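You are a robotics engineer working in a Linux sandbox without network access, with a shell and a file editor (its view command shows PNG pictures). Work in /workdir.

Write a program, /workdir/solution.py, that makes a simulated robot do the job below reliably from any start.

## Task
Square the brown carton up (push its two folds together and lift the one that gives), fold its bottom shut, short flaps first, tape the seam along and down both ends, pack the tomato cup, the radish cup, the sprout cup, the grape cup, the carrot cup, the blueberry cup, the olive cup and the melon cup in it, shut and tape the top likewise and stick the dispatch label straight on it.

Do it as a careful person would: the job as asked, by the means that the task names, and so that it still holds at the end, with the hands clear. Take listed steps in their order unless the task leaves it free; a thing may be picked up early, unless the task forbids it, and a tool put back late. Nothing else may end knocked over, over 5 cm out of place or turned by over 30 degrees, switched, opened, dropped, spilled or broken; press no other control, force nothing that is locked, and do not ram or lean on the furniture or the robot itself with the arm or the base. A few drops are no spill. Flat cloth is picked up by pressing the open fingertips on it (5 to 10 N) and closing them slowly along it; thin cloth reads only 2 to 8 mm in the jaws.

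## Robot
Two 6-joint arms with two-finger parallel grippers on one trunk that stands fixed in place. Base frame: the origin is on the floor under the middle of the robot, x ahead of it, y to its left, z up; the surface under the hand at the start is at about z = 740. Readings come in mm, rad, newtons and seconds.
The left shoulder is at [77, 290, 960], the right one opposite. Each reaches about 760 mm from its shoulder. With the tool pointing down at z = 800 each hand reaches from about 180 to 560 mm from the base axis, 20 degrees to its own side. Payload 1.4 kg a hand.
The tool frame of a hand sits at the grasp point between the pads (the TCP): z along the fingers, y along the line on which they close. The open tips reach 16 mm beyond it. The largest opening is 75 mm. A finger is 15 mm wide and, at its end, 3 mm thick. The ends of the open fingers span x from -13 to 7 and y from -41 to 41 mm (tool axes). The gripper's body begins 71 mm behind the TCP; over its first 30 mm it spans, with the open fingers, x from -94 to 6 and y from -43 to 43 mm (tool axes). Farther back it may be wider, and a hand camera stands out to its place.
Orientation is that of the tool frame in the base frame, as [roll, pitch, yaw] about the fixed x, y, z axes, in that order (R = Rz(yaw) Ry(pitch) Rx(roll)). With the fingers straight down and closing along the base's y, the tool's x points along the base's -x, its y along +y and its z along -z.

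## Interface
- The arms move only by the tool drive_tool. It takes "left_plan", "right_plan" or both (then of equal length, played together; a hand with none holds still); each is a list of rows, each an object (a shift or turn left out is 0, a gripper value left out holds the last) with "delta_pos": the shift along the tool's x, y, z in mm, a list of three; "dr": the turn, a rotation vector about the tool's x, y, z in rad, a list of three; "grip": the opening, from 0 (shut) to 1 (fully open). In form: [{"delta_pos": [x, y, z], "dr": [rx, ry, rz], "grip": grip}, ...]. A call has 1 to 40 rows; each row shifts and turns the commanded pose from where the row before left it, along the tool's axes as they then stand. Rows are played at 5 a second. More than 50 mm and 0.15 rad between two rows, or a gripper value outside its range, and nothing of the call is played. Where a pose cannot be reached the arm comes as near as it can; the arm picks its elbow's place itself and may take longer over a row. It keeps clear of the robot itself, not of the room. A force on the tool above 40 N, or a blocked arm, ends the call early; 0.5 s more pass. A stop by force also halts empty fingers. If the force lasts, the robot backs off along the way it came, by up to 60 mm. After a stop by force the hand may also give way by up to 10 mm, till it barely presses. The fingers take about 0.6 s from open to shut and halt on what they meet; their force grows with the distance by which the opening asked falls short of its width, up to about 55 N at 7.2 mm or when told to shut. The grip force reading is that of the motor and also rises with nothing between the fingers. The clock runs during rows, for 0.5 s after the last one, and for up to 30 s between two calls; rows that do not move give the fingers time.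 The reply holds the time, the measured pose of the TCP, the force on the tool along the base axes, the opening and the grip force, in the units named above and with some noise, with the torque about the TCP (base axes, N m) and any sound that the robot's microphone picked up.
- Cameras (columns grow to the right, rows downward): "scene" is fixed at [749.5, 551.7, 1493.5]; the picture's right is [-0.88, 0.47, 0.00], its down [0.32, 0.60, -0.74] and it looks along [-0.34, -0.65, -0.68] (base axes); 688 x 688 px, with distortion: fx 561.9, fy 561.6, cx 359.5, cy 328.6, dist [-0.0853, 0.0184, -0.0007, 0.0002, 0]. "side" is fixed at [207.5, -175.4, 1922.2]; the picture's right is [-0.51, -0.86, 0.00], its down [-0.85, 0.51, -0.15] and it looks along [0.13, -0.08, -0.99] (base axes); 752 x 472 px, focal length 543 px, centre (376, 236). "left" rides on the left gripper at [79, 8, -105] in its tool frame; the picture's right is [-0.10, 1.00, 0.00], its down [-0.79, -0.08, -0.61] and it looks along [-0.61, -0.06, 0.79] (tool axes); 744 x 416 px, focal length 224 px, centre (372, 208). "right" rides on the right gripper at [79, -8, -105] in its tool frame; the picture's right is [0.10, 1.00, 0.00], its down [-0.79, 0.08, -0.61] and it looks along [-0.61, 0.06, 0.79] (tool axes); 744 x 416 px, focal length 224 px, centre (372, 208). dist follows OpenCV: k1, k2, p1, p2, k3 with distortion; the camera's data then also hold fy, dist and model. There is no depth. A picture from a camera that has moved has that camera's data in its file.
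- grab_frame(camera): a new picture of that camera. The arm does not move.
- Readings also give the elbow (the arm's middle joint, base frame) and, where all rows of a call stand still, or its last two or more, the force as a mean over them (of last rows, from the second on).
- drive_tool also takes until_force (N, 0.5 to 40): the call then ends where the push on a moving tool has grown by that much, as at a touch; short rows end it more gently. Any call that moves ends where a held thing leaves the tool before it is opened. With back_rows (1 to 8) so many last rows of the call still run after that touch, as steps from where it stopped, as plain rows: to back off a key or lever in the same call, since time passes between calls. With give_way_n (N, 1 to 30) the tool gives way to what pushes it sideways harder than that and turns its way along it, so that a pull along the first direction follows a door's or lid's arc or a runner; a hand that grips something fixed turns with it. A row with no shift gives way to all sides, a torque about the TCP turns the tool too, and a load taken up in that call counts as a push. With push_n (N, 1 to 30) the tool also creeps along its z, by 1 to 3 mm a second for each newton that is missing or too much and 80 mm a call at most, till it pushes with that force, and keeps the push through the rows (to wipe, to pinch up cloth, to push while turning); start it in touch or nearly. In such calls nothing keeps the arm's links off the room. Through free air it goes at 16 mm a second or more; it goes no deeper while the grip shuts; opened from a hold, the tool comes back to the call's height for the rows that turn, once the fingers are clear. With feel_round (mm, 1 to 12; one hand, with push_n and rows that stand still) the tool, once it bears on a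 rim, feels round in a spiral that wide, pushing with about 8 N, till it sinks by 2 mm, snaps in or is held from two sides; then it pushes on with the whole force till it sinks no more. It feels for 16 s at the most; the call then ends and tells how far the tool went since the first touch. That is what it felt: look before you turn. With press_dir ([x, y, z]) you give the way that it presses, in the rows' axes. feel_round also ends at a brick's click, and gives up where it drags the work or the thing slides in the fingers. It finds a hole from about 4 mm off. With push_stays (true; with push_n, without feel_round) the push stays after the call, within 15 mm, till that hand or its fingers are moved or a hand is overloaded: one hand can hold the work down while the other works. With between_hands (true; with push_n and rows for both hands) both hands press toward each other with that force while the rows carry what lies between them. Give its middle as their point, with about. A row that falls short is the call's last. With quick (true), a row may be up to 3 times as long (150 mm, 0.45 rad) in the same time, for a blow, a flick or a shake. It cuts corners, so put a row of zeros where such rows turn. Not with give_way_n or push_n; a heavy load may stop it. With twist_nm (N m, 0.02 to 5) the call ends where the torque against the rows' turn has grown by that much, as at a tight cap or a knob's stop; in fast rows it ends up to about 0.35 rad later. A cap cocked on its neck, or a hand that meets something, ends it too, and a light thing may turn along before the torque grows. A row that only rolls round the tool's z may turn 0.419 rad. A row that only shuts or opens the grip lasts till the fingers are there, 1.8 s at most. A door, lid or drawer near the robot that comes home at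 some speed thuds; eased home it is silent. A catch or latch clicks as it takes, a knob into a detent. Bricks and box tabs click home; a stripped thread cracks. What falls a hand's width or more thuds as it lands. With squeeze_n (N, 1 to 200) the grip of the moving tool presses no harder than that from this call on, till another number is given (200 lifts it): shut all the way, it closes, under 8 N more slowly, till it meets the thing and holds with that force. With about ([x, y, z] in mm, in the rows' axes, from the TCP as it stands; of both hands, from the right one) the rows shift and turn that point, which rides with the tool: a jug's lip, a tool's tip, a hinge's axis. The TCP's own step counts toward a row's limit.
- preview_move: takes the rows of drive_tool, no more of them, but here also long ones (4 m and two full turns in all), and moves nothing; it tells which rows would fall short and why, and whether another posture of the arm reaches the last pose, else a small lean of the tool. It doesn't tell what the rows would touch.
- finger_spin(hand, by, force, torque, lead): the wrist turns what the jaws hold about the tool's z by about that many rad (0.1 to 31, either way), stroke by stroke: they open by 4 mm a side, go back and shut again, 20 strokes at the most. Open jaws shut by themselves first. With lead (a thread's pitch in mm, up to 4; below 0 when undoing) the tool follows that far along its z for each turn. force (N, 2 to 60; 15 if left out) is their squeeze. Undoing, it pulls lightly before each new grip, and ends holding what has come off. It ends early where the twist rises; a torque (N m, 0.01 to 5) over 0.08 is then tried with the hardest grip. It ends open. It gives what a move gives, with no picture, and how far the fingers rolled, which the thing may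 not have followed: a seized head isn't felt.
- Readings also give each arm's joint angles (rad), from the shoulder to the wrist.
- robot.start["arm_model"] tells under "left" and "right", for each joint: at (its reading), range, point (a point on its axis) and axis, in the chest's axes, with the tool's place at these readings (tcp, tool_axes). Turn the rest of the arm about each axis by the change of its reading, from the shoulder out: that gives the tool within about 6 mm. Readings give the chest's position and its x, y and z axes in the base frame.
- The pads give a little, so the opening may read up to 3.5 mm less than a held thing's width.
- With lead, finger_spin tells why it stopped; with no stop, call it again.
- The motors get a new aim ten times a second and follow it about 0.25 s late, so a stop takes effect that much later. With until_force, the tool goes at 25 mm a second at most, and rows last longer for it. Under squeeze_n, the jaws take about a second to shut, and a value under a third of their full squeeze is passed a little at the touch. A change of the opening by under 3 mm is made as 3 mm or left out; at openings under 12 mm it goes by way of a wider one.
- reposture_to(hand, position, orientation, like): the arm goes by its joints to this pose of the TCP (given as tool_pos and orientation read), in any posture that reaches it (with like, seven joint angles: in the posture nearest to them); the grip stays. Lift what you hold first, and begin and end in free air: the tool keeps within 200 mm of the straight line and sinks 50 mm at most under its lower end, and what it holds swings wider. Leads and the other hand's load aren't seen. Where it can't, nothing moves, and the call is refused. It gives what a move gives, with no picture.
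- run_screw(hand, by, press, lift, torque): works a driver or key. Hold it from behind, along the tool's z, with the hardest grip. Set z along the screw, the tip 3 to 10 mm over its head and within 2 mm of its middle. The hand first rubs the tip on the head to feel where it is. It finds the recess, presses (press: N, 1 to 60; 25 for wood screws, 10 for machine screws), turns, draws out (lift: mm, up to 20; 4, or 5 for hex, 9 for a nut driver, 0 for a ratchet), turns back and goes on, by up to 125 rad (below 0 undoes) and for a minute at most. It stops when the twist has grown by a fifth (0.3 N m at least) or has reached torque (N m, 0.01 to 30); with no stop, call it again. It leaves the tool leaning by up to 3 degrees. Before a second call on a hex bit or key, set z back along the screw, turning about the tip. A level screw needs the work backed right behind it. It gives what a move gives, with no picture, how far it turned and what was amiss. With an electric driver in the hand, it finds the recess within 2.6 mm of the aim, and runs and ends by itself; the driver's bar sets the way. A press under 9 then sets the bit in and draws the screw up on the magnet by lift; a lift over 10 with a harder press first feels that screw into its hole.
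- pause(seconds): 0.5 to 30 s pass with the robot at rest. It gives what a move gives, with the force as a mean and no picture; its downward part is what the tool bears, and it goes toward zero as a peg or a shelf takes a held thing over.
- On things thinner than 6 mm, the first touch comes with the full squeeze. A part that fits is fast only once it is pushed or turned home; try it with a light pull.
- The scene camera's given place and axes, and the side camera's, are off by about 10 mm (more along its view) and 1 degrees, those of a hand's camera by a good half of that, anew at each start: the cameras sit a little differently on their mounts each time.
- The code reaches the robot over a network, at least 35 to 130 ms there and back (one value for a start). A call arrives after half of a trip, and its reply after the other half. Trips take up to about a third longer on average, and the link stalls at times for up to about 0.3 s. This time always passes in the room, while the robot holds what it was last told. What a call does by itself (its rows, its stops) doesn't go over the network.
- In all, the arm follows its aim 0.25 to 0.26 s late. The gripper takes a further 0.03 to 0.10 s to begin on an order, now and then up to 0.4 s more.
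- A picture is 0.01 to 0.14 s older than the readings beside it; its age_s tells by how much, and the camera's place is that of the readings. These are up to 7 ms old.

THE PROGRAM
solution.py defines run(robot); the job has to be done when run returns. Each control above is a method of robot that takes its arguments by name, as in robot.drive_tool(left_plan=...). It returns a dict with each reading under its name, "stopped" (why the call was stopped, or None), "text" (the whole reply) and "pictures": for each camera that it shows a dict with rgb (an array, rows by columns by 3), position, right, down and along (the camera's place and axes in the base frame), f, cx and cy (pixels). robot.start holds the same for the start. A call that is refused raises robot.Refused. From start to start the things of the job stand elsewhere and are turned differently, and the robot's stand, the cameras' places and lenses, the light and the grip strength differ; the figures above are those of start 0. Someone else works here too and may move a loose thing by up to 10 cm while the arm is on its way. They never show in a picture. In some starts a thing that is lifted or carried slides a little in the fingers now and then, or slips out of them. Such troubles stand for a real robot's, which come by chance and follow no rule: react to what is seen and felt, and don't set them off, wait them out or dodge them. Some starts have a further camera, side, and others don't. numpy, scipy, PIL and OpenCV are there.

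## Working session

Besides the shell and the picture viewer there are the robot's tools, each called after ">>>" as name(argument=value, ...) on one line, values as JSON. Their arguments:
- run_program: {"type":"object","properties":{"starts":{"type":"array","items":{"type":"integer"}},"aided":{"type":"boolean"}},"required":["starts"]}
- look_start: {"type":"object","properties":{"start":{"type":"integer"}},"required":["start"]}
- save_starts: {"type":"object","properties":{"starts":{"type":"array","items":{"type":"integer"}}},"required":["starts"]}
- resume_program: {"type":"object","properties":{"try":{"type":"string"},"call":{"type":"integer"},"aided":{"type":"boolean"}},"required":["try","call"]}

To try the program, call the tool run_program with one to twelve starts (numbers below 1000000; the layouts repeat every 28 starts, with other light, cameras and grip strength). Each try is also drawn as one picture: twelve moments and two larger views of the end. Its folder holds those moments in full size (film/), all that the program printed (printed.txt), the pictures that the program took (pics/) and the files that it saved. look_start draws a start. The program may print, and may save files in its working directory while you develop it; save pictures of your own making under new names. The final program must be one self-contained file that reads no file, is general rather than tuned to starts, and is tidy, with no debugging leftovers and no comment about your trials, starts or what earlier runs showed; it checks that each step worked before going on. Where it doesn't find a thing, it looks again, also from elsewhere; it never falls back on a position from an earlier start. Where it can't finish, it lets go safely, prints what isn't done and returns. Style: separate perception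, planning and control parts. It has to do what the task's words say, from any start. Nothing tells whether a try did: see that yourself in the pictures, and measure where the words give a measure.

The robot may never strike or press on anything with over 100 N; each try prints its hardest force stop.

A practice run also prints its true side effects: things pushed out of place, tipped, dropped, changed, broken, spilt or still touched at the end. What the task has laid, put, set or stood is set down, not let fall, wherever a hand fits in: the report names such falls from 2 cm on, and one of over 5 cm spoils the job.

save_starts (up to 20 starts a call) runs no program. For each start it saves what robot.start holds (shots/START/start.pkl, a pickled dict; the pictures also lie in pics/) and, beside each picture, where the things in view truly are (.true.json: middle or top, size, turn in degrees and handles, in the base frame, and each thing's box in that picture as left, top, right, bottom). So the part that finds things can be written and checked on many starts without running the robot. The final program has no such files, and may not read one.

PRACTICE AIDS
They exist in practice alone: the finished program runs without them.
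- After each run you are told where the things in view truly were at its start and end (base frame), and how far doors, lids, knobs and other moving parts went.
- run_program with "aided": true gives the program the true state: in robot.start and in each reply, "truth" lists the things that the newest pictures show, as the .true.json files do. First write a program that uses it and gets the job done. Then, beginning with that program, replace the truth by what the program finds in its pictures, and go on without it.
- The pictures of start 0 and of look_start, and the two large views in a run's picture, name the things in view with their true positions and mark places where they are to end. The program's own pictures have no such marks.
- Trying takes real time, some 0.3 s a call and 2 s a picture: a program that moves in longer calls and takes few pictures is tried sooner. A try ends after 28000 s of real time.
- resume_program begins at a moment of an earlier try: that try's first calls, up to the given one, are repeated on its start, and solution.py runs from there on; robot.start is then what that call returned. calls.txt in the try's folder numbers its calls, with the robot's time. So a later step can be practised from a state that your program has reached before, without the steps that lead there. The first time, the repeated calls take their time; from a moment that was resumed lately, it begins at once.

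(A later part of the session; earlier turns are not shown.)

```bash
cd /workdir && cat dev/kin.py dev/body.py
```

```text
import math
import numpy as np
import cv2
from scipy.spatial.transform import Rotation

# ---------------------------------------------------------------- geometry

X, Y, Z = np.eye(3)
HANDS = ("left", "right")


def vec(*values):
    return np.array(values, float)


def unit(v):
    v = np.asarray(v, float)
    return v / max(float(np.linalg.norm(v)), 1e-12)


def norm(v):
    return float(np.linalg.norm(v))


def cross(a, b):
    return np.array([a[1] * b[2] - a[2] * b[1], a[2] * b[0] - a[0] * b[2], a[0] * b[1] - a[1] * b[0]])


def sind(degrees):
    return math.sin(math.radians(degrees))


def cosd(degrees):
    return math.cos(math.radians(degrees))


def rot(rotvec):
    return cv2.Rodrigues(np.asarray(rotvec, float))[0]


def turn(axis, degrees):
    return rot(unit(axis) * math.radians(degrees))


def rotvec_of(R):
    return Rotation.from_matrix(R).as_rotvec()


def pose(R=None, p=(0, 0, 0)):
    T = np.eye(4)
    if R is not None:
        T[:3, :3] = R
    T[:3, 3] = p
    return T


def inv(T):
    return pose(T[:3, :3].T, -T[:3, :3].T @ T[:3, 3])


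def apply(T, points):
    return np.asarray(points, float) @ T[:3, :3].T + T[:3, 3]


def shifted(T, d):
    return pose(T[:3, :3], T[:3, 3] + np.asarray(d, float))


def about(point, axis, degrees):
    """The rigid motion that turns about a line."""
    R = turn(axis, degrees)
    point = np.asarray(point, float)
    return pose(R, point - R @ point)


def axes_zx(z, x):
    z = unit(z)
    x = unit(np.asarray(x, float) - z * np.dot(x, z))
    return np.column_stack([x, cross(z, x), z])


def axes_zy(z, y):
    z = unit(z)
    y = unit(np.asarray(y, float) - z * np.dot(y, z))
    return np.column_stack([cross(y, z), y, z])


def heading(degrees):
    return vec(math.cos(math.radians(degrees)), math.sin(math.radians(degrees)), 0)


def bearing(v):
    return math.degrees(math.atan2(v[1], v[0]))


def wrap(degrees, period=360.0):
    return (degrees + period / 2) % period - period / 2


def blend(A, B, s):
    return pose(A[:3, :3] @ rot(rotvec_of(A[:3, :3].T @ B[:3, :3]) * s), A[:3, 3] * (1 - s) + B[:3, 3] * s)


def gap(A, B):
    """Distance (mm) and angle (rad) between two poses."""
    c = (np.trace(A[:3, :3].T @ B[:3, :3]) - 1) / 2
    return norm(A[:3, 3] - B[:3, 3]), math.acos(max(-1.0, min(1.0, c)))


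# -------------------------------------------------------------- kinematics

class Kinematics:
    """Forward and closed-form inverse kinematics of one arm, from the robot's arm model."""

    USED = [0, 1, 3, 4, 5, 6]

    def __init__(self, start, hand):
        model = start["arm_model"][hand]
        chest = pose(np.array(start["chest axes"], float).T, start["chest position"])
        self.q0 = np.array(model["at"], float)[self.USED]
        self.low, self.high = np.array(model["range"], float)[self.USED].T
        self.points = apply(chest, np.array(model["point"], float)[self.USED])
        self.axes = np.array([unit(chest[:3, :3] @ a) for a in np.array(model["axis"], float)[self.USED]])
        tool = np.array(model["tool_axes"], float)
        self.tool0 = chest @ pose(axes_zx(tool[2], tool[0]), model["tcp"])
        pts, ax = self.points, self.axes
        self.wrist0 = pts[5] + ax[5] * np.dot(pts[4] - pts[5], ax[5])
        self.wrist_in_tool = apply(inv(self.tool0), self.wrist0)
        self.base = pts[0]
        self.side0 = ax[1]
        self.out0 = cross(self.side0, Z)
        flat = lambda p: vec(np.dot(p - self.base, self.out0), p[2])
        self.shoulder2 = flat(pts[1])
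        links = [flat(pts[2]) - flat(pts[1]), flat(pts[3]) - flat(pts[2]), flat(self.wrist0) - flat(pts[3])]
        self.length = [norm(v) for v in links]
        self.pitch0 = [-math.atan2(v[1], v[0]) for v in links]
        self.low[2] = self.q0[2] - (self.pitch0[1] - self.pitch0[0]) + 0.15

    def chain(self, q):
        """The motion of each link from the model's posture."""
        T, out = np.eye(4), []
        for k in range(6):
            R = rot(self.axes[k] * (q[k] - self.q0[k]))
            T = T @ pose(R, self.points[k] - R @ self.points[k])
            out.append(T)
        return out

    def forward(self, q):
        return self.chain(q)[-1] @ self.tool0

    def skeleton(self, q):
        """Shoulder, elbow, wrist pitch joint and wrist centre, and the tool's pose."""
        c = self.chain(q)
        pts = [apply(c[0], self.points[1]), apply(c[1], self.points[2]), apply(c[2], self.points[3]),
               apply(c[3], self.wrist0)]
        return np.array(pts), c[-1] @ self.tool0

    def inverse(self, T):
        """Joint angles for a tool pose (limits unchecked), or None where the arm is too short."""
        w = apply(T, self.wrist_in_tool) - self.base
        azimuth = math.atan2(w[1], w[0])
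        out = vec(math.cos(azimuth), math.sin(azimuth), 0)
        side = cross(Z, out)
        q = self.q0.copy()
        swing = math.radians(wrap(math.degrees(azimuth) - bearing(self.out0)))
        q[0] += swing * np.sign(self.axes[0][2])
        q[0] = (q[0] + math.pi - 0.2) % (2 * math.pi) - math.pi + 0.2
        z = T[:3, 2]
        pitch = -math.atan2(z[2], np.dot(z, out))
        if pitch < -1.9:
            pitch += 2 * math.pi
        r = math.hypot(w[0], w[1]) - self.length[2] * math.cos(pitch) - self.shoulder2[0]
        h = w[2] + self.base[2] + self.length[2] * math.sin(pitch) - self.shoulder2[1]
        a, b, d = self.length[0], self.length[1], math.hypot(r, h)
        if d >= a + b or d <= abs(a - b):
            return None
        line = -math.atan2(h, r)
        upper = line - math.acos((a * a + d * d - b * b) / (2 * a * d))
        fore = line + math.acos((b * b + d * d - a * a) / (2 * b * d))
        q[1] += upper - self.pitch0[0]
        q[2] += fore - self.pitch0[1] - (upper - self.pitch0[0])
        q[3] += pitch - self.pitch0[2] - (fore - self.pitch0[1])
        rest = (rot(Z * swing) @ rot(self.side0 * (pitch - self.pitch0[2]))).T @ T[:3, :3]
        yaw_axis, z0 = self.axes[4], self.tool0[:3, 2]
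        yaw = math.atan2(np.dot(cross(z0, rest[:, 2]), yaw_axis), np.dot(z0, rest[:, 2]))
        q[4] += yaw
        x0, x = self.tool0[:3, 0], rot(-yaw_axis * yaw) @ rest[:, 0]
        q[5] += math.atan2(np.dot(cross(x0, x), self.axes[5]), np.dot(x0, x))
        q[5] = (q[5] + math.pi) % (2 * math.pi) - math.pi
        return q

    def margin(self, q):
        """How far (rad) the posture is from its nearest joint limit; below 0 beyond one."""
        if q is None:
            return -9.0
        return float(min((q - self.low).min(), (self.high - q).min()))

    def slack(self, T):
        return self.margin(self.inverse(T))

    def jacobian(self, q, point):
        """Rows: the motion (mm) of a point of the hand and its turn, for a turn of each joint."""
        J = np.zeros((6, 6))
        for k, T in enumerate(self.chain(q)):
            axis = T[:3, :3] @ self.axes[k]
            J[:3, k], J[3:, k] = cross(axis, point - apply(T, self.points[k])), axis
        return J

    STIFFNESS = np.array([250.0, 320.0, 280.0, 13.5, 13.5, 12.0])

    def loaded(self, T, force, point=None, torque=(0, 0, 0)):
        """The pose to command so that the soft arm, standing at T, exerts this force (N) at the point."""
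        q = self.inverse(T)
        if q is None:
            return T
        J = self.jacobian(q, T[:3, 3] if point is None else point)
        tau = J[:3].T @ np.asarray(force, float) / 1000 + J[3:].T @ np.asarray(torque, float)
        return self.forward(q + tau / self.STIFFNESS) @ inv(self.forward(q)) @ T


# ------------------------------------------------- planning: room and paths

TABLE = 740.0
TIP = vec(-3, 0, 16)
FULL_OPENING = 75.0
CAMERA_IN_TOOL = {"left": vec(79, 8, -105), "right": vec(79, -8, -105)}
FINGER_BALLS = np.array([[-3, 1, 12, 4.5], [-5, 2, 3, 9], [-5, 4, -12, 11], [-24, 3, -14, 9], [-6, 8, -32, 13],
                         [-27, 7, -34, 12], [-48, 5, -36, 10], [-6, 15, -58, 16], [-34, 15, -58, 16],
                         [-60, 14, -58, 16], [-83, 14, -62, 16]], float)
FINGERTIPS = [0, 1, len(FINGER_BALLS), len(FINGER_BALLS) + 1]
FINGER_ENDS = [k + n for n in (0, len(FINGER_BALLS)) for k in range(4)]
FINGERS = list(range(2 * len(FINGER_BALLS)))
PALM_BALLS = np.array([[-12, 26, -84, 20], [-12, -26, -84, 20], [-76, 26, -84, 20], [-76, -26, -84, 20],
                       [-44, 18, -92, 28], [-44, -18, -92, 28], [-44, 0, -128, 35], [-44, 0, -166, 36],
                       [12, 0, -98, 14], [38, 0, -101, 9], [57, 0, -103, 9]], float)


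def box(T, half):
    return T, np.asarray(half, float), False


def drum(T, radius, half_height):
    return T, vec(radius, radius, half_height), True


def hand_balls(hand, opening):
    """Balls (x, y, z, radius) that cover a hand, in its tool frame; the fingers' balls come first."""
    one = FINGER_BALLS + vec(0, opening / 2, 0, 0)
    return np.vstack([one, one * vec(1, -1, 1, 1), PALM_BALLS, np.append(CAMERA_IN_TOOL[hand], 20)])


def placed(T, balls):
    return np.column_stack([apply(T, balls[:, :3]), balls[:, 3]])


def arm_balls(kin, q, tool_balls):
    """Balls that cover the hand (first) and the moving links of an arm."""
    links = kin.chain(q)
    shoulder, elbow, pitch = (apply(links[k], kin.points[k + 1]) for k in range(3))
    wrist = apply(links[3], kin.wrist0)
    motor = wrist + 1.4 * (apply(links[3], kin.points[4]) - wrist)
    along = unit(pitch - elbow)
    knee = elbow + 14 * along + 56 * cross(along, links[0][:3, :3] @ kin.side0)
    centres = [motor, (motor + pitch) / 2] + [pitch + (knee - pitch) * s for s in (0, 0.2, 0.4, 0.6, 0.8, 1)] \
        + [elbow + (shoulder - elbow) * s for s in (0, 0.25, 0.5)]
    radii = [36, 36, 42, 38, 38, 42, 48, 48, 48, 42, 42]
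    return np.vstack([placed(links[-1] @ kin.tool0, tool_balls), np.column_stack([centres, radii])])


class Room:
    """What an arm has to keep clear of: named groups of boxes and drums, and balls."""

    def __init__(self, groups, balls=None):
        self.groups = groups
        shapes = [s for group in groups.values() for s in group]
        self.names = [name for name, group in groups.items() for _ in group]
        self.axes = np.array([s[0][:3, :3] for s in shapes])
        self.offsets = np.einsum("sj,sjk->sk", np.array([s[0][:3, 3] for s in shapes]), self.axes)[:, None]
        self.halves = np.array([s[1] for s in shapes])[:, None]
        self.round = np.array([s[2] for s in shapes])
        self.balls = balls

    def without(self, *names):
        return Room({k: v for k, v in self.groups.items() if k not in names}, self.balls)

    def plus(self, **groups):
        return Room({**self.groups, **groups}, self.balls)

    def gaps(self, balls):
        """The free distance from each shape (rows) to each ball (columns)."""
        local = np.abs(balls[:, :3] @ self.axes - self.offsets)
        local[self.round, :, 0] = np.hypot(local[self.round, :, 0], local[self.round, :, 1])
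        local[self.round, :, 1] = 0
        out = local - self.halves
        return np.sqrt((np.maximum(out, 0) ** 2).sum(2)) + np.minimum(out.max(2), 0) - balls[:, 3]

    def clearance(self, balls):
        least = self.gaps(balls).min()
        return float(least if self.balls is None else min(least, ball_gap(balls, self.balls)))


def ball_gap(a, b):
    d = np.sqrt(((a[:, None, :3] - b[None, :, :3]) ** 2).sum(2))
    return float((d - a[:, None, 3] - b[None, :, 3]).min())


FIXED_SHAPES = {
    "table": [box(pose(None, [0, 0, TABLE - 100]), [3000, 3000, 100])],
    "robot": [box(pose(None, [0, 0, 830]), [125, 420, 70]), drum(pose(None, [-60, 0, 1200]), 70, 400),
              box(pose(None, [0, 0, 1450]), [170, 120, 110])],
}


class PathPlanner:
    """Free moves of one arm in joint space: straight if that is clear, else by two random trees."""

    WEIGHTS = vec(1.0, 1.0, 0.8, 0.55, 0.5, 0.4)

    def __init__(self, kin, room, tool_balls, seed=0):
        self.kin, self.room, self.tool_balls = kin, room, tool_balls
        self.random = np.random.default_rng(seed)
        self.low, self.high = kin.low + 0.1, kin.high - 0.1
        self.low[4], self.high[4] = kin.low[4] + 0.2, kin.high[4] - 0.2
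        self.ends, self.margin = [], 0.0

    def clearance(self, q):
        return self.room.clearance(arm_balls(self.kin, q, self.tool_balls))

    def distance(self, a, b):
        return np.sqrt((((a - b) * self.WEIGHTS) ** 2).sum(-1))

    def free(self, q):
        """Near the ends the path may be as tight as they are; elsewhere it keeps the margin."""
        need = min([self.margin] + [c - 1 + 60 * self.distance(q, end) for end, c in self.ends])
        return self.clearance(q) >= need

    def open_between(self, a, b):
        count = max(1, math.ceil(self.distance(a, b) / 0.035))
        order = sorted(range(1, count + 1), key=lambda k: -(k & -k))
        return all(self.free(a + (b - a) * k / count) for k in order)

    def plan(self, start, goal):
        self.ends = [(start, self.clearance(start)), (goal, self.clearance(goal))]
        for self.margin, rounds in ((35, 250), (20, 500), (8, 1500)):
            path = [start, goal] if self.open_between(start, goal) else self.grow(start, goal, rounds)
            if path:
                return self.shorten(path)
        return None

    def sample(self, start, goal, spread):
        middle = start + (goal - start) * self.random.random()
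        return np.clip(middle + self.random.normal(0, spread, 6) / np.sqrt(self.WEIGHTS), self.low, self.high)

    def grow(self, start, goal, rounds):
        trees = [([start], [-1]), ([goal], [-1])]
        for k in range(rounds):
            mine, other = trees[k % 2], trees[1 - k % 2]
            target = self.sample(start, goal, self.random.choice([0.15, 0.3, 0.6]))
            if self.extend(mine, target, 2) is not None and self.extend(other, mine[0][-1], 30):
                halves = []
                for nodes, parents in trees:
                    chain, at = [], len(nodes) - 1
                    while at >= 0:
                        chain.append(nodes[at])
                        at = parents[at]
                    halves.append(chain)
                return halves[0][::-1] + halves[1][1:]
        return None

    def extend(self, tree, target, steps):
        """True if the tree has reached the target, False if it came nearer, None if it is stuck."""
        nodes, parents = tree
        at, result = int(np.argmin(self.distance(np.array(nodes), target))), None
        for _ in range(steps):
            far = self.distance(nodes[at], target)
            q = nodes[at] + (target - nodes[at]) * min(1.0, 0.16 / max(far, 1e-9))
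            if not self.open_between(nodes[at], q):
                break
            nodes.append(q)
            parents.append(at)
            at, result = len(nodes) - 1, far <= 0.16
            if result:
                break
        return result

    def shorten(self, path):
        for _ in range(40 if len(path) > 2 else 0):
            if len(path) < 3:
                break
            i, j = sorted(self.random.choice(len(path) - 1, 2, replace=False))
            a = path[i] + (path[i + 1] - path[i]) * self.random.random()
            b = path[j] + (path[j + 1] - path[j]) * self.random.random()
            if self.open_between(path[i], path[j + 1]):
                path = path[:i + 1] + path[j + 1:]
            elif self.open_between(a, b):
                path = path[:i + 1] + [a, b] + path[j + 1:]
        return path
```

```bash
cd /workdir && cat dev/world.py dev/arms.py dev/plans.py
```

```text
# ------------------------------------------------------ what is known of the job

CUP_RADIUS, CUP_HEIGHT = 27.0, 60.0
HALF_LENGTH, HALF_WIDTH, HALF_HEIGHT, BOARD, FLAP = 125.0, 85.0, 48.0, 4.0, 86.0
SIDES = ("left", "right", "near", "far")
ROLLER, ROLLER_RADIUS = vec(232, -41, 0), 14.0
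GUN_BALLS = np.array([[-45, 0, 0, 22], [-15, 0, 0, 22], [118, 26, 0, 52], [90, 50, 0, 30], [146, 50, 0, 30],
                      [118, 55, 0, 30], [146, 2, 0, 30], [90, 2, 0, 30], [185, -10, 0, 28], [218, -20, 14, 16],
                      [218, -20, -14, 16], [232, -41, 14, 14], [232, -41, -14, 14]], float)


class Carton:
    """The carton as a ring of four walls. Its frame has x along the length, toward the robot's right, and z
    through the opening that is being worked on. Flap angles run from 0 (straight on) to 90 (shut)."""

    def __init__(self, T, skew=90.0, upper=None, lower=None):
        self.T, self.skew = T, skew
        self.upper = dict(upper or dict.fromkeys(SIDES, 0.0))
        self.lower = dict(lower or dict.fromkeys(SIDES, 0.0))

    def but(self, T=None, skew=None, **upper):
        return Carton(self.T if T is None else T, self.skew if skew is None else skew, {**self.upper, **upper},
                      self.lower)

    def wall(self, side):
        """A wall's frame (x along it, y outward, z as the carton's) at its middle, and its half length."""
        slant = vec(cosd(self.skew), sind(self.skew), 0)
        across = vec(slant[1], -slant[0], 0)
        out, middle, half = {"left": (-across, -X * HALF_LENGTH, HALF_WIDTH), "right": (across, X * HALF_LENGTH, HALF_WIDTH),
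                             "near": (-Y, -slant * HALF_WIDTH, HALF_LENGTH), "far": (Y, slant * HALF_WIDTH, HALF_LENGTH)}[side]
        return self.T @ pose(axes_zy(Z, out), middle + out * BOARD / 2), half

    def flap(self, side, angle=None, upper=True):
        """A flap's frame on the middle of its crease: x along the crease, y out of its face, z toward its edge."""
        W, half = self.wall(side)
        if angle is None:
            angle = (self.upper if upper else self.lower)[side]
        height = HALF_HEIGHT - (BOARD if half == HALF_WIDTH else 0)
        return W @ pose(None if upper else turn(Y, 180)) @ pose(turn(X, angle), Z * height)

    def flap_shape(self, side, angle=None, upper=True):
        return box(self.flap(side, angle, upper) @ pose(None, Z * FLAP / 2), [self.wall(side)[1] - 2, BOARD / 2, FLAP / 2])

    def groups(self):
        walls = [box(W, [half + 2, BOARD / 2, HALF_HEIGHT]) for W, half in map(self.wall, SIDES)]
        out = {"carton": walls + [self.flap_shape(side, upper=False) for side in SIDES]}
        return {**out, **{side + " flap": [self.flap_shape(side)] for side in SIDES}}


def gun_shapes(G):
    return [box(G, [60, 12, 20]), drum(G @ pose(None, [118, 26, 2]), 55, 30), drum(G @ pose(None, ROLLER), 15, 28),
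            box(G @ pose(turn(Z, -55), [197, 0, 0]), [55, 16, 28]), box(G @ pose(None, [150, -10, -27]), [85, 35, 2])]


def feeder_shapes(L):
    """L is the label's frame: y along its length, away from the end that stands out."""
    return [box(L @ pose(None, [0, 28, -38]), [50, 58, 38]), box(L, [38, 57, 1])]


class World:
    def __init__(self):
        self.cups, self.carton, self.gun, self.label, self.leaflet = {}, None, None, None, []

    def groups(self):
        out = dict(FIXED_SHAPES)
        out.update({name: [drum(pose(None, p + Z * CUP_HEIGHT / 2), CUP_RADIUS + 1, CUP_HEIGHT / 2)] for name, p in self.cups.items()})
        if self.carton is not None:
            out.update(self.carton.groups())
        if self.gun is not None:
            out["gun"] = gun_shapes(self.gun)
        if self.label is not None:
            out["feeder"] = feeder_shapes(self.label)
        if self.leaflet:
            out["leaflet"] = self.leaflet
        return out


# ------------------------------------------------------- planning: hand poses

def strain(kin, T, room, tool_balls, skip=None, want=25.0):
    """How awkward a tool pose is: 0 with room to spare, 1 at a joint's end or in touch, more beyond.
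    The balls that `skip` picks may touch. Also gives the arm's balls."""
    q = kin.inverse(T)
    if q is None:
        return 6 + norm(T[:3, 3] - kin.base) / 200, None
    balls = arm_balls(kin, q, tool_balls)
    tested = balls if skip is None else np.delete(balls, skip, 0)
    return max(0.0, 1 - kin.margin(q) / 0.35, 1 - room.clearance(tested) / want), balls


def minimise(cost, seeds, spread, rounds=14, brood=14, seed=1):
    """A small evolution strategy: the best parameters near the seeds, and their cost."""
    random = np.random.default_rng(seed)
    spread = np.asarray(spread, float)
    pool = sorted(((cost(np.asarray(s, float)), k, np.asarray(s, float)) for k, s in enumerate(seeds)))
    for k in range(rounds):
        parents = pool[:max(1, 4 - 4 * k // rounds)]
        scale = 0.85 ** (k * 14 / rounds)
        for j in range(brood):
            child = parents[j % len(parents)][2] + random.normal(0, 1, len(spread)) * spread * scale
            pool.append((cost(child), len(seeds) + k * brood + j, child))
        pool = sorted(pool)[:4]
    return pool[0][2], pool[0][0]


# ----------------------------------------------------------------- control

class Trouble(Exception):
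    """A step cannot go on as planned."""


def between(start, poses, step, swing):
    """Evenly spaced poses from the start through the given ones."""
    out = []
    for goal in poses:
        far, angle = gap(start, goal)
        count = max(1, math.ceil(far / step - 1e-6), math.ceil(angle / swing - 1e-6))
        out += [blend(start, goal, (k + 1) / count) for k in range(count)]
        start = goal
    return out


class Arms:
    """Both arms: readings, the commanded poses, and moves given as poses in the base frame."""

    def __init__(self, robot, world):
        self.robot, self.world, self.state = robot, world, robot.start
        self.kin = {hand: Kinematics(robot.start, hand) for hand in HANDS}
        self.aim = {hand: self.read(hand) for hand in HANDS}
        self.load = {hand: np.zeros((0, 4)) for hand in HANDS}

    def read(self, hand):
        R = Rotation.from_euler("xyz", self.state[hand + "_orientation"]).as_matrix()
        return pose(R, self.state[hand + "_tool_pos"])

    def joints(self, hand):
        return np.array(self.state[hand + "_joint angles"], float)[Kinematics.USED]

    def force(self, hand):
        return np.array(self.state[hand + "_ft_force"], float)

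    def opening(self, hand):
        return float(self.state[hand + "_opening"])

    def tool_balls(self, hand, opening=None):
        return np.vstack([hand_balls(hand, self.opening(hand) if opening is None else opening), self.load[hand]])

    def room(self, hand):
        """All that this hand has to keep clear of, with the other arm where it is now."""
        other = HANDS[1 - HANDS.index(hand)]
        return Room(self.world.groups(), arm_balls(self.kin[other], self.joints(other), self.tool_balls(other)))

    def play(self, paths, grips=None, **options):
        """Plays poses, one a row, for one hand or both. Gives None, or why the move ended early."""
        count = max(len(path) for path in paths.values())
        for first in range(0, count, 40):
            plans = {}
            for hand, path in paths.items():
                rows = []
                for k in range(first, min(first + 40, count)):
                    T = path[min(k, len(path) - 1)]
                    step = inv(self.aim[hand]) @ T
                    rows.append({"delta_pos": step[:3, 3].tolist(), "dr": rotvec_of(step[:3, :3]).tolist()})
                    self.aim[hand] = T
                if grips and grips.get(hand) is not None:
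                    rows[0]["grip"] = min(1.0, max(0.0, grips[hand] / FULL_OPENING))
                plans[hand + "_plan"] = rows
            self.state = self.robot.drive_tool(**plans, **options)
            why = self.state["stopped"] or ("out of reach" if "out of reach" in self.state["text"] else None)
            if why:
                self.aim.update({hand: self.read(hand) for hand in paths})
                return why
        return None

    def move(self, hand, *poses, step=25.0, swing=0.11, grip=None, **options):
        return self.play({hand: between(self.aim[hand], poses, step, swing)}, {hand: grip}, **options)

    def both(self, pairs, step=25.0, swing=0.11, grips=None, **options):
        """Moves both hands in step through pairs of poses (left, right)."""
        paths, last = {hand: [] for hand in HANDS}, [self.aim[hand] for hand in HANDS]
        for pair in pairs:
            count = max(len(between(a, [b], step, swing)) for a, b in zip(last, pair))
            for hand, a, b in zip(HANDS, last, pair):
                paths[hand] += [blend(a, b, (k + 1) / count) for k in range(count)]
            last = pair
        return self.play(paths, grips, **options)

    def grip(self, hand, opening, rows=1, **options):
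        return self.play({hand: [self.aim[hand]] * rows}, {hand: opening}, **options)

    def travel(self, hand, goal, grip=None, room=None, pace=1.0):
        """Goes to a pose by a clear way; the fingers go to the given opening (mm) meanwhile."""
        kin = self.kin[hand]
        target = kin.inverse(goal)
        if kin.margin(target) < 0:
            raise Trouble("a pose is out of the %s arm's reach" % hand)
        balls = self.tool_balls(hand, max(self.opening(hand), grip or 0))
        room = room or self.room(hand)
        if room.clearance(arm_balls(kin, target, balls)) < 0:
            raise Trouble("something is in the %s arm's way" % hand)
        for attempt in range(2):
            start = kin.inverse(self.aim[hand])
            start = self.joints(hand) if start is None else start
            way = PathPlanner(kin, room, balls, attempt).plan(start, target)
            if way is None:
                break
            rows, last, before = [], self.aim[hand], self.aim[hand]
            for a, b in zip(way, way[1:]):
                for s in np.linspace(0, 1, 2 + int(np.abs(b - a).max() / 0.012))[1:]:
                    T = kin.forward(a + (b - a) * s)
                    far, angle = gap(last, T)
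                    if far > 38 * pace or angle > 0.13:
                        rows.append(before)
                        last = before
                    before = T
            why = self.play({hand: between(self.aim[hand], rows + [goal], 48, 0.148)}, {hand: grip})
            far, angle = gap(self.read(hand), goal)
            if why is None and far < 14 and angle < 0.07:
                return
            self.aim[hand] = self.read(hand)
        raise Trouble("no clear way for the %s arm" % hand)


def tool_at(p, R, point=TIP):
    return pose(R, p - R @ point)


FLOOR = 745


def lowest(carton):
    return min(T[2, 3] - np.abs(T[2, :3]) @ half for group in carton.groups().values() for T, half, _ in group)


def set_down(carton):
    return carton.but(shifted(carton.T, Z * (TABLE - lowest(carton))))


def end_grip(hand, place, pitch, lean, out=0.0):
    """In the carton's frame: an open hand with both tips on an end wall."""
    inward = X if hand == "left" else -X
    way = vec(0, cosd(pitch), sind(pitch))
    R = axes_zx(inward * cosd(lean) + way * sind(lean), inward * sind(lean) - way * cosd(lean))
    return tool_at(vec(0, *place) - inward * (HALF_LENGTH + BOARD + out), R)


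def carry_path(carton, goal, count=6, lift=20.0):
    """The carton's poses from where it stands to the goal, clear of the table."""
    path = [set_down(carton.but(blend(carton.T, goal, k / count))).T for k in range(count + 1)]
    return [path[0]] + [shifted(T, Z * lift) for T in path] + [path[-1]]


def plan_carry(kins, world, goal):
    """Where both hands press on the end walls to carry the carton to the goal: their poses in its frame."""
    path = carry_path(world.carton, goal, 4)
    room = Room(world.groups()).without(*world.carton.groups())
    body = Room(world.carton.but(np.eye(4)).groups())
    balls = {hand: hand_balls(hand, FULL_OPENING) for hand in HANDS}

    def cost(hand, place, pitch, lean):
        grip, off = end_grip(hand, place, pitch, lean), end_grip(hand, place, pitch, lean, 25)
        worst = [1 - body.clearance(np.delete(placed(grip, balls[hand]), FINGER_ENDS, 0)) / 15]
        for T, local in [(path[0], off), (path[-1], off)] + [(T, grip) for T in path[2:-2] + [path[0], path[-1]]]:
            value, arm = strain(kins[hand], T @ local, room, balls[hand], want=20)
            if arm is not None:
                value = max(value, 1 - body.clearance(placed(inv(T), arm[len(balls[hand]):])) / 25,
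                            1 - (np.delete(arm[:, 2] - arm[:, 3], FINGER_ENDS).min() - FLOOR) / 25)
            worst.append(value)
        return max(worst) + 0.1 * np.mean(worst)

    def total(p):
        both = [cost("left", p[:2], p[2], p[3]), cost("right", p[:2], p[4], p[5])]
        reach = max(abs(p[1]) + 41 * abs(cosd(pitch)) for pitch in (p[2], p[4]))
        return max(both) + 0.3 * sum(both) + max(0, max(abs(p[0]) + 41 * abs(sind(pitch)) for pitch in (p[2], p[4])) - 64) / 8 + max(0, reach - 44) / 15 + norm(p[:2]) / 100 + max(0, p[3] - 26, p[5] - 26) / 5

    seeds = []
    for down in (20, 45, 70, 100, 130):
        way = world.carton.T[:3, :3].T @ (X * cosd(down) - Z * sind(down))
        pitch = math.degrees(math.atan2(way[2], way[1]))
        seeds += [(s, t, pitch, lean, pitch, lean) for s, t in ((0, 0), (35, 0), (-35, 0), (0, 25)) for lean in (15, 25)]
    p, value = minimise(total, seeds, (12, 6, 12, 7, 12, 7), rounds=20)
    return p, [cost("left", p[:2], p[2], p[3]), cost("right", p[:2], p[4], p[5])]


def camera_mount(hand):
    side = 1 if hand == "left" else -1
    return pose(axes_zx([-0.61, -0.06 * side, 0.79], [-0.10 * side, 1, 0]), CAMERA_IN_TOOL[hand])


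def plan_view(kin, hand, room, tool_balls, points, eye, near=None, seed=1):
    """A tool pose from which the hand's camera, about at `eye`, has the points in the free part of its picture."""
    points, mount = np.atleast_2d(points), camera_mount(hand)
    span = norm(eye - points.mean(0))

    def cost(q):
        balls = arm_balls(kin, q, tool_balls)
        camera = kin.forward(q) @ mount
        local = apply(inv(camera), points)
        u, v = (local[:, :2] / np.maximum(local[:, 2:], 20)).T
        outside = max(0, np.abs(u).max() - 1.3) + max(0, v.max() + 0.2) + max(0, -0.8 - v.min())
        tight = max(0, 1 - kin.margin(q) / 0.25) + 2 * max(0, 1 - room.clearance(balls) / 45)
        away = 0 if near is None else 0.04 * norm(q - near)
        return 3 * outside + 2 * tight + norm(camera[:3, 3] - eye) / span + 0.1 * abs(u.mean()) + away

    seeds = [kin.q0] + ([] if near is None else [near])
    look = unit(points.mean(0) - eye)
    for roll in range(0, 360, 30):
        R = turn(look, roll) @ axes_zx(look, cross(look, vec(0.3, 0.5, 0.8))) @ turn(X, -25)
        q = kin.inverse(pose(R, eye) @ inv(mount))
        if q is not None:
            seeds.append(np.clip(q, kin.low + 0.2, kin.high - 0.2))
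    q, value = minimise(cost, seeds, [0.2] * 6, rounds=30, seed=seed)
    return kin.forward(q), value


def attitude(head, pitch, roll):
    """Tool axes: the fingers point toward `head` and `pitch` degrees down; with no roll they close level."""
    return turn(Z, head) @ turn(Y, pitch - 90) @ axes_zx(-Z, -X) @ turn(Z, roll)


def plan_stroke(kin, tool_balls, stops, skip=FINGERTIPS, want=20.0, extra=None, point=TIP, seed=1):
    """Tool poses that lead a point of the hand through the stops, each a place and the room at that moment.
    The hand turns evenly on the way; `extra` may add a cost for each pose. Also gives the worst strain."""
    shares = np.linspace(0, 1, len(stops))

    def poses(p):
        return [tool_at(place, attitude(*(p[:3] + (2 * s - 1) * p[3:])), point) for (place, _), s in zip(stops, shares)]

    def strains(p):
        return [strain(kin, T, room, tool_balls, skip, want)[0] + (extra(k, T) if extra else 0)
                for k, (T, (_, room)) in enumerate(zip(poses(p), stops))]

    def cost(p):
        values = strains(p)
        return max(values) + 0.3 * np.mean(values) + norm(p[3:]) / 400 + abs(p[2]) / 1500

    home = bearing(stops[len(stops) // 2][0] - kin.base)
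    seeds = [(home + head, pitch, roll, 0, 0, 0) for head in (-70, -35, 0, 35, 70) for pitch in (15, 40, 65, 85)
             for roll in (-90, -45, 0, 45, 90)]
    p, _ = minimise(cost, seeds, (15, 10, 20, 8, 8, 8), seed=seed)
    return poses(p), max(strains(p))


def flap_grip(carton, side, along, depth, slant, flip):
    """A tool pose with the pads on both faces of a flap, the fingers coming over its edge at a slant."""
    R = axes_zy(-Z * cosd(slant) + X * sind(slant), Y * flip)
    return carton.flap(side) @ pose(R, [along, 0, FLAP - depth])


def plan_flap_carry(kin, hand, world, room, goal):
    """A grip on the roof flap by which one hand can stand the carton up at the goal."""
    path = carry_path(world.carton, goal, 4, 10)
    room = room.without(*world.carton.groups())
    local = world.carton.but(np.eye(4))
    body = Room(local.groups()).without("far flap")
    balls = hand_balls(hand, 24)

    def strains(p, flip):
        along, slant, first, last = p
        depth = 26
        values = [1 - (71 * cosd(slant) - 94 * abs(sind(slant)) - depth + 12) / 15 if slant * flip < 0 else
                  1 - (85 * cosd(slant) - 99 * abs(sind(slant)) - depth + 12) / 15]
        for k, T in enumerate(path):
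            bend = first + (last - first) * min(1, max(0, (k - 1) / (len(path) - 3)))
            grip = flap_grip(local.but(far=bend), "far", along, depth, slant, flip)
            values.append(strain(kin, T @ grip, room, balls)[0])
            if k in (0, len(path) - 1):
                values += [1 - body.clearance(placed(grip, balls)) / 12,
                           strain(kin, T @ grip @ pose(None, -Z * 50), room, balls)[0]]
        return values

    results = []
    for flip in (1, -1):
        def cost(p):
            values = strains(p, flip)
            return max(values) + 0.2 * np.mean(values) + abs(p[0]) / 200 + abs(p[2]) / 100 + abs(p[3]) / 80
        seeds = [(along, slant, -25, 20) for along in (-50, 0, 50) for slant in (-25, 0, 25)]
        p, value = minimise(cost, seeds, (15, 10, 8, 8), rounds=12)
        results.append((value, flip, p, strains(p, flip)))
    return min(results, key=lambda r: r[0])
```

```bash
cd /workdir && cat dev/tools.py dev/fake.py dev/e14.py dev/e8.py dev/e9.py dev/e5.py dev/e7.py
```

```text
# ------------------------------------------------------------- dev tools
import sys, pickle, os
np.set_printoptions(precision=1, suppress=True, linewidth=220)
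MODEL = {'arm_model': {'left': {'at': [0.54681, 0.28187, 0.0, 1.52646, 1.32959, 1.56364, 0.54262], 'range': [[-2.58309, 3.01942], [-1.53589, 2.05949], [0.0, 0.0], [0.03491, 3.05433], [-1.53589, 1.53589], [0.03491, 3.10669], [-2.05949, 2.05949]], 'point': [[60.0, 300.0, -40.9], [77.1, 289.6, 0.0], [77.1, 289.6, 0.0], [139.8, 251.4, 253.6], [355.3, 120.2, 254.2], [389.3, 99.6, 180.4], [355.5, 119.8, 144.9]], 'axis': [[0.0, 0.0, -1.0], [0.5199, 0.8542, 0.0], [0.0, 0.0, 0.0], [0.5199, 0.8542, 0.0], [0.5199, 0.8542, 0.0], [0.8542, -0.5199, 0.0037], [0.0006, 0.008, 1.0]], 'slides': [False, False, False, False, False, False, False], 'tcp': [311.4, 119.0, 14.0], 'tool_axes': [[-1.0, 0.0043, 0.0005], [0.0042, 1.0, -0.008], [-0.0006, -0.008, -1.0]]}, 'right': {'at': [0.31608, 0.28152, 0.0, 1.52699, 1.32837, 1.57464, 0.31137], 'range': [[-2.58309, 3.01942], [-1.53589, 2.05949], [0.0, 0.0], [0.03491, 3.05433], [-1.53589, 1.53589], [0.03491, 3.10669], [-2.05949, 2.05949]], 'point': [[60.0, -300.0, -40.9], [79.0, -293.8, 0.0], [79.0, -293.8, 0.0], [148.7, -271.0, 253.6], [388.4, -192.6, 254.3], [426.3, -180.2, 180.4], [389.0, -192.6, 145.0]], 'axis': [[0.0, 0.0, 1.0], [-0.3108, 0.9505, 0.0], [0.0, 0.0, 0.0], [-0.3108, 0.9505, 0.0], [-0.3108, 0.9505, 0.0], [-0.9505, -0.3108, -0.0047], [0.0057, -0.0022, -1.0]], 'slides': [False, False, False, False, False, False, False], 'tcp': [345.7, -193.1, 13.7], 'tool_axes': [[-1.0, -0.0048, -0.0057], [-0.0047, 1.0, -0.0022], [0.0057, -0.0022, -1.0]]}}, 'chest axes': [[1.0, 0.0, 0.0], [0.0, 1.0, 0.0], [0.0, 0.0, 1.0]], 'chest position': [0.0, 0.0, 960.0]}

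class Spy:
    """Dev wrapper round the robot: logs calls, keeps the newest truth."""
    def __init__(self, robot):
        self.r = robot; self.Refused = robot.Refused; self.calls = 0
        self.start = dict(robot.start)
        if "arm_model" not in self.start: self.start.update(MODEL)
        self.truth = {}; self.note(robot.start); self.dry = type(robot).__name__ == 'Fake'; self.verbose = not self.dry; self.arms = None
    def note(self, r):
        self.fresh = {t["name"]: t for t in r.get("truth", []) or []}
        self.truth.update(self.fresh)
    def grab_frame(self, camera):
        r = self.r.grab_frame(camera=camera); self.calls += 1; self.note(r)
        with open("log.txt", "a") as o: o.write(repr({"t": self.arms.state["t"] if self.arms else 0, "truth": list(self.truth.values()), "n": -1}) + "\n")
        return r
    def preview_move(self, **k):
        self.calls += 1; return self.r.preview_move(**k)
    def pause(self, **k):
        self.calls += 1; return self.r.pause(**k)
    def drive_tool(self, **k):
        r = self.r.drive_tool(**k); self.calls += 1
        f = sys._getframe(1)
        while f.f_code.co_name in ("play", "move", "both", "grip") and f.f_back: f = f.f_back
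        tag = f.f_code.co_name
        if tag == "travel": tag = f.f_back.f_code.co_name + ">"; f = f.f_back
        s = "%3d %5.1f %-16s" % (self.calls, r["t"], "%s:%d" % (tag[:12], f.f_lineno))
        for h in HANDS:
            if h + "_plan" in k and self.arms:
                T = pose(Rotation.from_euler("xyz", r[h + "_orientation"]).as_matrix(), r[h + "_tool_pos"]); A = self.arms.aim[h]
                s += " %s%s e%s a%.0f F%s o%.1f" % (h[0].upper(), np.round(T[:3, 3]).astype(int), np.round(T[:3, 3] - A[:3, 3]).astype(int), math.degrees(gap(T, A)[1]), np.round(r[h + "_ft_force"]).astype(int), r[h + "_opening"])
        extra = [l for l in r["text"].split("\n") if l.strip() and not l.startswith(("t:", "left_", "right_", "stops so", "stopped in", "chest", "left joints", "right joints", "truth", "hardest"))]
        s += " " + (r["stopped"] or "")[:70] + " | ".join(extra)[:130]
        if self.verbose or r["stopped"] or extra: print(s)
        with open("log.txt", "a") as o:
            o.write(repr({"n": self.calls, "tag": tag, "aim": {h: self.arms.aim[h].tolist() for h in HANDS} if self.arms else None, "s": {a: v for a, v in r.items() if a not in ("pictures",)}}) + "\n")
        return r
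    def angles(self, *cams):
        self.truth = {k: v for k, v in self.truth.items() if "carton" not in k}
        for c in cams or ("scene",): self.grab_frame(c)
        c = self.truth.get("brown carton")
        if not self.dry: print("      ", " ".join("%s=%d" % ("".join(w[0] for w in n.split()[2:]), t["now"]) for n, t in self.truth.items() if "now" in t), (c["centre"], c["yaw"], c["tilt"]) if c else "")


def setup(robot):
    spy = Spy(robot); world = World(); arms = Arms(spy, world); spy.arms = arms
    return spy, world, arms


def truth_things(spy, world):
    for n, t in spy.truth.items():
        if n.endswith(" cup"): world.cups[n] = vec(*t["centre"]) - Z * 30
        elif n == "dispatch label": world.label = pose(turn(Z, t["yaw"]), t["centre"])
        elif n == "red tape gun" and t["centre"][2] < 775: world.gun = pose(turn(Z, t["yaw"]), t["handles"][0])



def carton_parts(spy):
    for n,t in spy.truth.items():
        if 'carton' in n: print('   ',n[12:],{k:v for k,v in t.items() if k in('centre','top','now','yaw','tilt')})


def down(p, yaw=0, tilt=0):
    return pose(turn(Z, yaw) @ turn(Y, -tilt) @ axes_zx(-Z, -X), p)


def move_cup(spy, world, arms, hand, name, to, yaw=0):
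    p = world.cups[name]
    arms.travel(hand, down(p + Z * 110, yaw), grip=75)
    arms.move(hand, down(p + Z * 42, yaw), step=15)
    arms.grip(hand, 0, squeeze_n=12); del world.cups[name]
    arms.move(hand, down(p + Z * 140, yaw), down(vec(*to, 880), yaw), down(vec(*to, 783), yaw), step=20)
    arms.grip(hand, 75); arms.move(hand, down(vec(*to, 870), yaw)); world.cups[name] = vec(*to, 740)


def peek(spy, arms, hand, points, eye):
    T, c = plan_view(arms.kin[hand], hand, arms.room(hand), arms.tool_balls(hand), np.array(points, float), vec(*eye), arms.joints(hand))
    if spy.dry: print("view", hand, round(c, 2), (T @ camera_mount(hand))[:3, 3])
    arms.travel(hand, T); return spy.grab_frame(hand)


def felt(arms, h, point=TIP):
    K = arms.kin[h]; T = arms.read(h); q = K.inverse(T); a = K.inverse(arms.aim[h])
    if q is None or a is None: return vec(0, 0, 0)
    J = K.jacobian(q, apply(T, point))[:3].T / 1000; w = 1 / np.array([1.5, 2, 1.5, .15, .1, .1])
    return np.linalg.lstsq(J * w[:, None], (a - q) * K.STIFFNESS * w, rcond=None)[0]


def why(kin, T, room, tool_balls, skip=None):
    q = kin.inverse(T)
    if q is None: return "unreachable"
    b = arm_balls(kin, q, tool_balls); g = room.gaps(b)
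    if skip is not None: g[:, skip] = 999
    s, k = np.unravel_index(g.argmin(), g.shape); m = np.minimum(q - kin.low, kin.high - q)
    other = "" if room.balls is None else " arm %.0f" % ball_gap(b, room.balls)
    return "j%d %.2f %s/b%d %.0f%s" % (m.argmin(), m.min(), room.names[s], k, g.min(), other)


def scene37(spy, world):
    spy.grab_frame('scene'); truth_things(spy,world)
    world.gun=pose(turn(Z,10),[365,-367,769])
    world.cups={'a':vec(343,474,740),'b':vec(418,387,740),'c':vec(473,492,740),'d':vec(620,210,740),'e':vec(569,384,740)}
    c=spy.truth['brown carton']; ex=heading(c['yaw'])
    world.carton=Carton(pose(axes_zx(cross(ex,Z),ex),vec(*c['centre'][:2],829)+ex*6),86)


def room_with(arms, hand, carton):
    keep=arms.world.carton; arms.world.carton=carton; r=arms.room(hand); arms.world.carton=keep; return r


def scene43(spy, world):
    spy.grab_frame('scene'); truth_things(spy,world)
    world.gun=pose(turn(Z,10),[365,-367,769])
    world.cups={'a':vec(343,474,740),'b':vec(418,387,740),'c':vec(473,492,740),'d':vec(620,210,740),'e':vec(569,384,740)}
    c=spy.truth['brown carton']; ex=heading(c['yaw'])
    k=[t['now'] if 'back' not in n else 180-t['now'] for n,t in spy.truth.items() if n.endswith(' wall') and 'now' in t]; k=k[0] if k else 90
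    world.carton=Carton(pose(turn(Z,c['yaw']),vec(*c['centre'][:2],874)+cross(Z,ex)*(2+85*sind(k))+ex*85*cosd(k)),k)


def logged(run):
    import glob
    return {d["n"]: d for d in map(eval, open(glob.glob("/workdir/runs/%03d_*" % run)[0] + "/log.txt")) if d["n"] > 0}


def logged_aim(run, n):
    return {h: np.array(T) for h, T in logged(run)[n]["aim"].items()}
"""python3 dev/fake.py RUN CALL  (or: start N) - dry run of solution.py on an ideal arm"""
import sys,glob,os,pickle,runpy,numpy as np
sys.path.insert(0,'tmp')
G={'__name__':'sol'}; exec(compile(open('solution.py').read(),'solution.py','exec'),G); globals().update({k:v for k,v in G.items() if k not in('__name__','run')})
from lay import truth
class Fake:
    class Refused(Exception): pass
    dry=True
    def __init__(self,state,tr):
        self.start=dict(state,truth=tr); self.s={k:v for k,v in state.items() if k!='pictures'}; self.tr=tr
        self.kin={h:Kinematics(state if 'arm_model' in state else MODEL,h) for h in HANDS}
        self.T={h:pose(Rotation.from_euler('xyz',state[h+'_orientation']).as_matrix(),state[h+'_tool_pos']) for h in HANDS}
    def grab_frame(self,camera): return dict(self.s,truth=self.tr,pictures={camera:None})
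    def pause(self,**k): return dict(self.s)
    def drive_tool(self,**k):
        txt=''
        for h in HANDS:
            m=9
            for r in k.get(h+'_plan',[]):
                assert norm(r['delta_pos'])<=50 and norm(r['dr'])<=0.15
                self.T[h]=self.T[h]@pose(rot(r['dr']),r['delta_pos']); q=self.kin[h].inverse(self.T[h]); m=min(m,self.kin[h].margin(q))
                if 'grip' in r: self.s[h+'_opening']=r['grip']*75
                if q is not None: self.s[h+'_joint angles']=np.insert(q,2,0).tolist()
            if m<0.08: txt+=f'!! {h} margin {m:.2f} q={np.round(q,2).tolist() if q is not None else None}\n'
            self.s[h+'_tool_pos']=self.T[h][:3,3].tolist(); self.s[h+'_orientation']=Rotation.from_matrix(self.T[h][:3,:3]).as_euler('xyz').tolist(); self.s[h+'_ft_force']=[0,0,0]
            self.s['t']+=0.25+0.2*len(k.get(h+'_plan',[]))/(1+('left_plan' in k and 'right_plan' in k))
        self.s.update(text=txt,stopped=None); return dict(self.s)
if sys.argv[1]=='start':
    st=pickle.load(open(f'shots/{sys.argv[2]}/start.pkl','rb')); tr=list(truth(int(sys.argv[2])).values())
else:
    run=glob.glob(f'runs/{int(sys.argv[1]):03d}_*')[0]; t=float(open(run+'/calls.txt').read().split('\n')[int(sys.argv[2])-1].split()[1])
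    L=[eval(l,{'array':np.array,'np':np}) for l in open(run+'/log.txt')]
    st=[d['s'] for d in L if 's' in d and d['s']['t']<=t+0.06][-1]
    tr=[d['truth'] for d in L if 'truth' in d and d['t']<=t+0.06]
    tr=tr[-1] if tr else list(truth(int(run.split('start')[1])).values())
os.makedirs('tmp/dry',exist_ok=True); os.chdir('tmp/dry'); open('log.txt','w').close()
G['run'](Fake(st,tr))


def run(robot):
    spy,world,arms=setup(robot); spy.verbose=False
    scene37(spy,world); c=world.carton; h='right'
    goal=pose(turn(Z,-90),[390,20,874])
    arms.travel('left',down(vec(300,330,980),0))
    v,flip,p,s=plan_flap_carry(arms.kin[h],h,world,arms.room(h),goal); print(v,flip,p)
    along,slant,b0,b1=p
    local=c.but(np.eye(4))
    G=lambda T,b: T@flap_grip(local.but(far=b),'far',along,26,slant,flip)
    path=carry_path(c,goal,6,10)
    arms.travel(h,G(path[0],b0)@pose(None,-Z*55),grip=55)
    arms.move(h,G(path[0],b0),step=12); spy.angles('scene')
    arms.grip(h,0,2,squeeze_n=200); print(arms.opening(h),felt(arms,h)); spy.angles('scene')
    for k,T in enumerate(path[1:]):
        b=b0+(b1-b0)*min(1,max(0,(k-3)/3))
        arms.move(h,G(T,b),step=15,swing=0.08); print(k,round(b),arms.opening(h),felt(arms,h)); spy.angles('scene')
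    arms.grip(h,50); spy.angles('scene')
    arms.move(h,arms.aim[h]@pose(None,-Z*50)); spy.angles('scene','side'); carton_parts(spy)
def run(robot):
    g=Rig(robot)
    c,ex,ey=vec(435,65,740),-Y,X
    A=c-125*ex; B=c+125*ex; C=B+170*ex
    t=lambda p,tilt: tool(p,ex*sd(tilt)-Z*cd(tilt))
    def cr(p,tau,w,F=(0,0,0)):
        R=axes_zy(-ex*sd(tau)-Z*cd(tau),-ex)
        T=pose(R,p-R@vec(-3,-w/2,16))
        return g.kin['right'].loaded(T,F,p)
    g.verbose=False
    g.both([t(A-ex*10+Z*150,5)],[t(C+ex*12+Z*150,-5)],grips=(0,0))
    g.both([t(A-ex*10+Z*15,5),t(A-ex*10+Z*0,5)],[t(C+ex*12+Z*15,-5),t(C+ex*12+Z*0,-5)])
    g.verbose=True
    g.both([push(g,'left',t(A-ex*3,8),ex*5)],[push(g,'right',t(C+ex*3,-8),-ex*5)],step=5)
    for F,z in ((15,10),(28,15),(28,45)):
        g.both([push(g,'left',t(A+ex*3,8),ex*F)],[push(g,'right',t(C-ex*5+Z*z,-8),-ex*F)],step=5,tag='F%d'%F)
    angles(g)
    A0=A.copy()
    def arc(th,sh,tl,F):
        A=A0+ex*sh; B=A+250*ex
        P=B+(170 if th<35 and F>5 else 158)*(ex*cd(th)+Z*sd(th))
        g.both([push(g,'left',t(A+Z*(3 if th<50 and F>5 else 12),tl),ex*F)],[push(g,'right',t(P,-15 if F>5 else -35),-ex*F)],step=12,tag='th%d'%th)
        return A,B
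    for a in ((30,0,8,12),(45,20,10,10),(60,70,20,9),(75,120,25,8),(90,165,35,7),(105,165,40,6)):
        A,B=arc(*a)
    angles(g)
    for th in (80,55,30):
        arc(th,165,40,0)
    angles(g)
    g.move('right',shifted(g.aim['right'],ex*40),shifted(g.aim['right'],ex*50+Z*40),grip=None); angles(g)
    g.snap('side')
def run(robot):
    g=Rig(robot)
    c,ex,ey=vec(436,-95,740),-Y,X
    A=c-125*ex; B=c+125*ex
    t=lambda p,tilt: tool(p,ex*sd(tilt)-Z*cd(tilt))
    def cr(p,tau,w,F=(0,0,0)):
        R=axes_zy(-ex*sd(tau)-Z*cd(tau),-ex)@turn(Y,-20)
        T=pose(R,p-R@vec(-3,-w/2,16))
        return g.kin['right'].loaded(T,F,p)
    def on(th,r,tau,F=(0,0,0)): return cr(B+r*(ex*cd(th)+Z*sd(th)),tau,75,F)
    g.move('right',shifted(on(40,170,50),ex*30+Z*20),grip=1)
    g.move('right',on(40,145,50),step=15)
    def cradle(th,F,w=75):
        tau=min(45,(180-th)*0.45)
        a=w*sd(tau)/sd(th)
        return cr(B+(170-a)*(ex*cd(th)+Z*sd(th)),tau,w,F)
    for th in (55,70):
        g.move('right',on(th,130,48,-ex*2),step=12,tag='%d'%th)
    angles(g)
    g.move('right',cradle(85,-ex*2-Z*2),step=10,tag='85')
    g.move('right',cradle(97,-ex*2-Z*10),step=8,tag='97'); angles(g)
    g.move('left',t(A-ex*30+Z*20,40),t(A-ex*190+Z*200,20))
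    angles(g)
    for th,F in ((110,8),(125,5),(140,3),(150,3)):
        g.move('right',cradle(th,-ex*1.5-Z*F),step=10,tag='%d'%th); angles(g)
    g.move('right',*[cradle(th,Z*0) for th in (140,125,110,95)],step=15); angles(g)
    g.move('right',shifted(cradle(85,Z*0),Z*30+ex*30),shifted(cradle(85,Z*0),Z*70+ex*70),step=15); angles(g)
    g.snap('side')
def run(robot):
    g=Rig(robot)
    G0=pose(turn(Z,10),[365,-374,769])
    P=gun_grasp('P',0,10,0); Q=gun_grasp('Q',0,40,0)
    g.jmove('right',shifted(G0@P,Z*120),grip=0.7)
    g.move('right',G0@P); g.snap('right')
    g.grip('right',0,2)
    g.move('right',shifted(G0@P,Z*40),step=10); g.snap('right'); g.show('gun')
    G1=pose(turn(Z,52),[310,-425,769])
    g.move('right',shifted(G1@P,Z*40),G1@P,step=15)
    g.grip('right',0.7,2); g.snap('right'); g.show('gun')
    g.move('right',shifted(G1@P,Z*110))
    G1=gun_truth(g)
    g.jmove('right',shifted(G1@Q,Z*110)); g.move('right',G1@Q); g.snap('right')
    g.grip('right',0,2)
    g.move('right',shifted(G1@Q,Z*150),step=15); g.snap('right'); g.show('gun')
    d=Y
    g.jmove('right',gun_at(vec(435,-180,860),d,60)@Q)
    g.snap('right'); g.snap('scene'); g.snap('side'); g.show('gun')
def run(robot):
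    g=Rig(robot)
    Q=gun_grasp('Q',0,40,0)
    K=g.kin['right']
    def to(x,y,z,b,F=0,step=10,j=False):
        p=vec(x,y,z)
        T=gun_at(p,d,b)@Q
        if j: g.jmove('right',T); return
        g.move('right',K.loaded(T,-Z*F,p),step=step,swing=0.06,tag='%d %d %d %d %d'%(x,y,z,b,F)); print('        ',gun_state(g,Q),g.state['right_moment'])
    g.move('left',shifted(g.aim['left'],vec(0,100,0)))
    d=heading(165)
    b=128
    to(460,60,800,b,j=True); to(460,60,766,b); to(460,60,760,b,8); to(420,70,760,b,8); g.snap('scene')
    to(380,80,760,b,8); g.snap('scene')
    to(380,80,830,b);  g.snap('scene')
    b=25; d=heading(120)
    to(450,60,830,b,j=True); to(450,60,766,b); to(450,60,760,b,8); to(420,112,760,b,8); g.snap('scene')
    to(420,112,830,b);  g.snap('scene')
```

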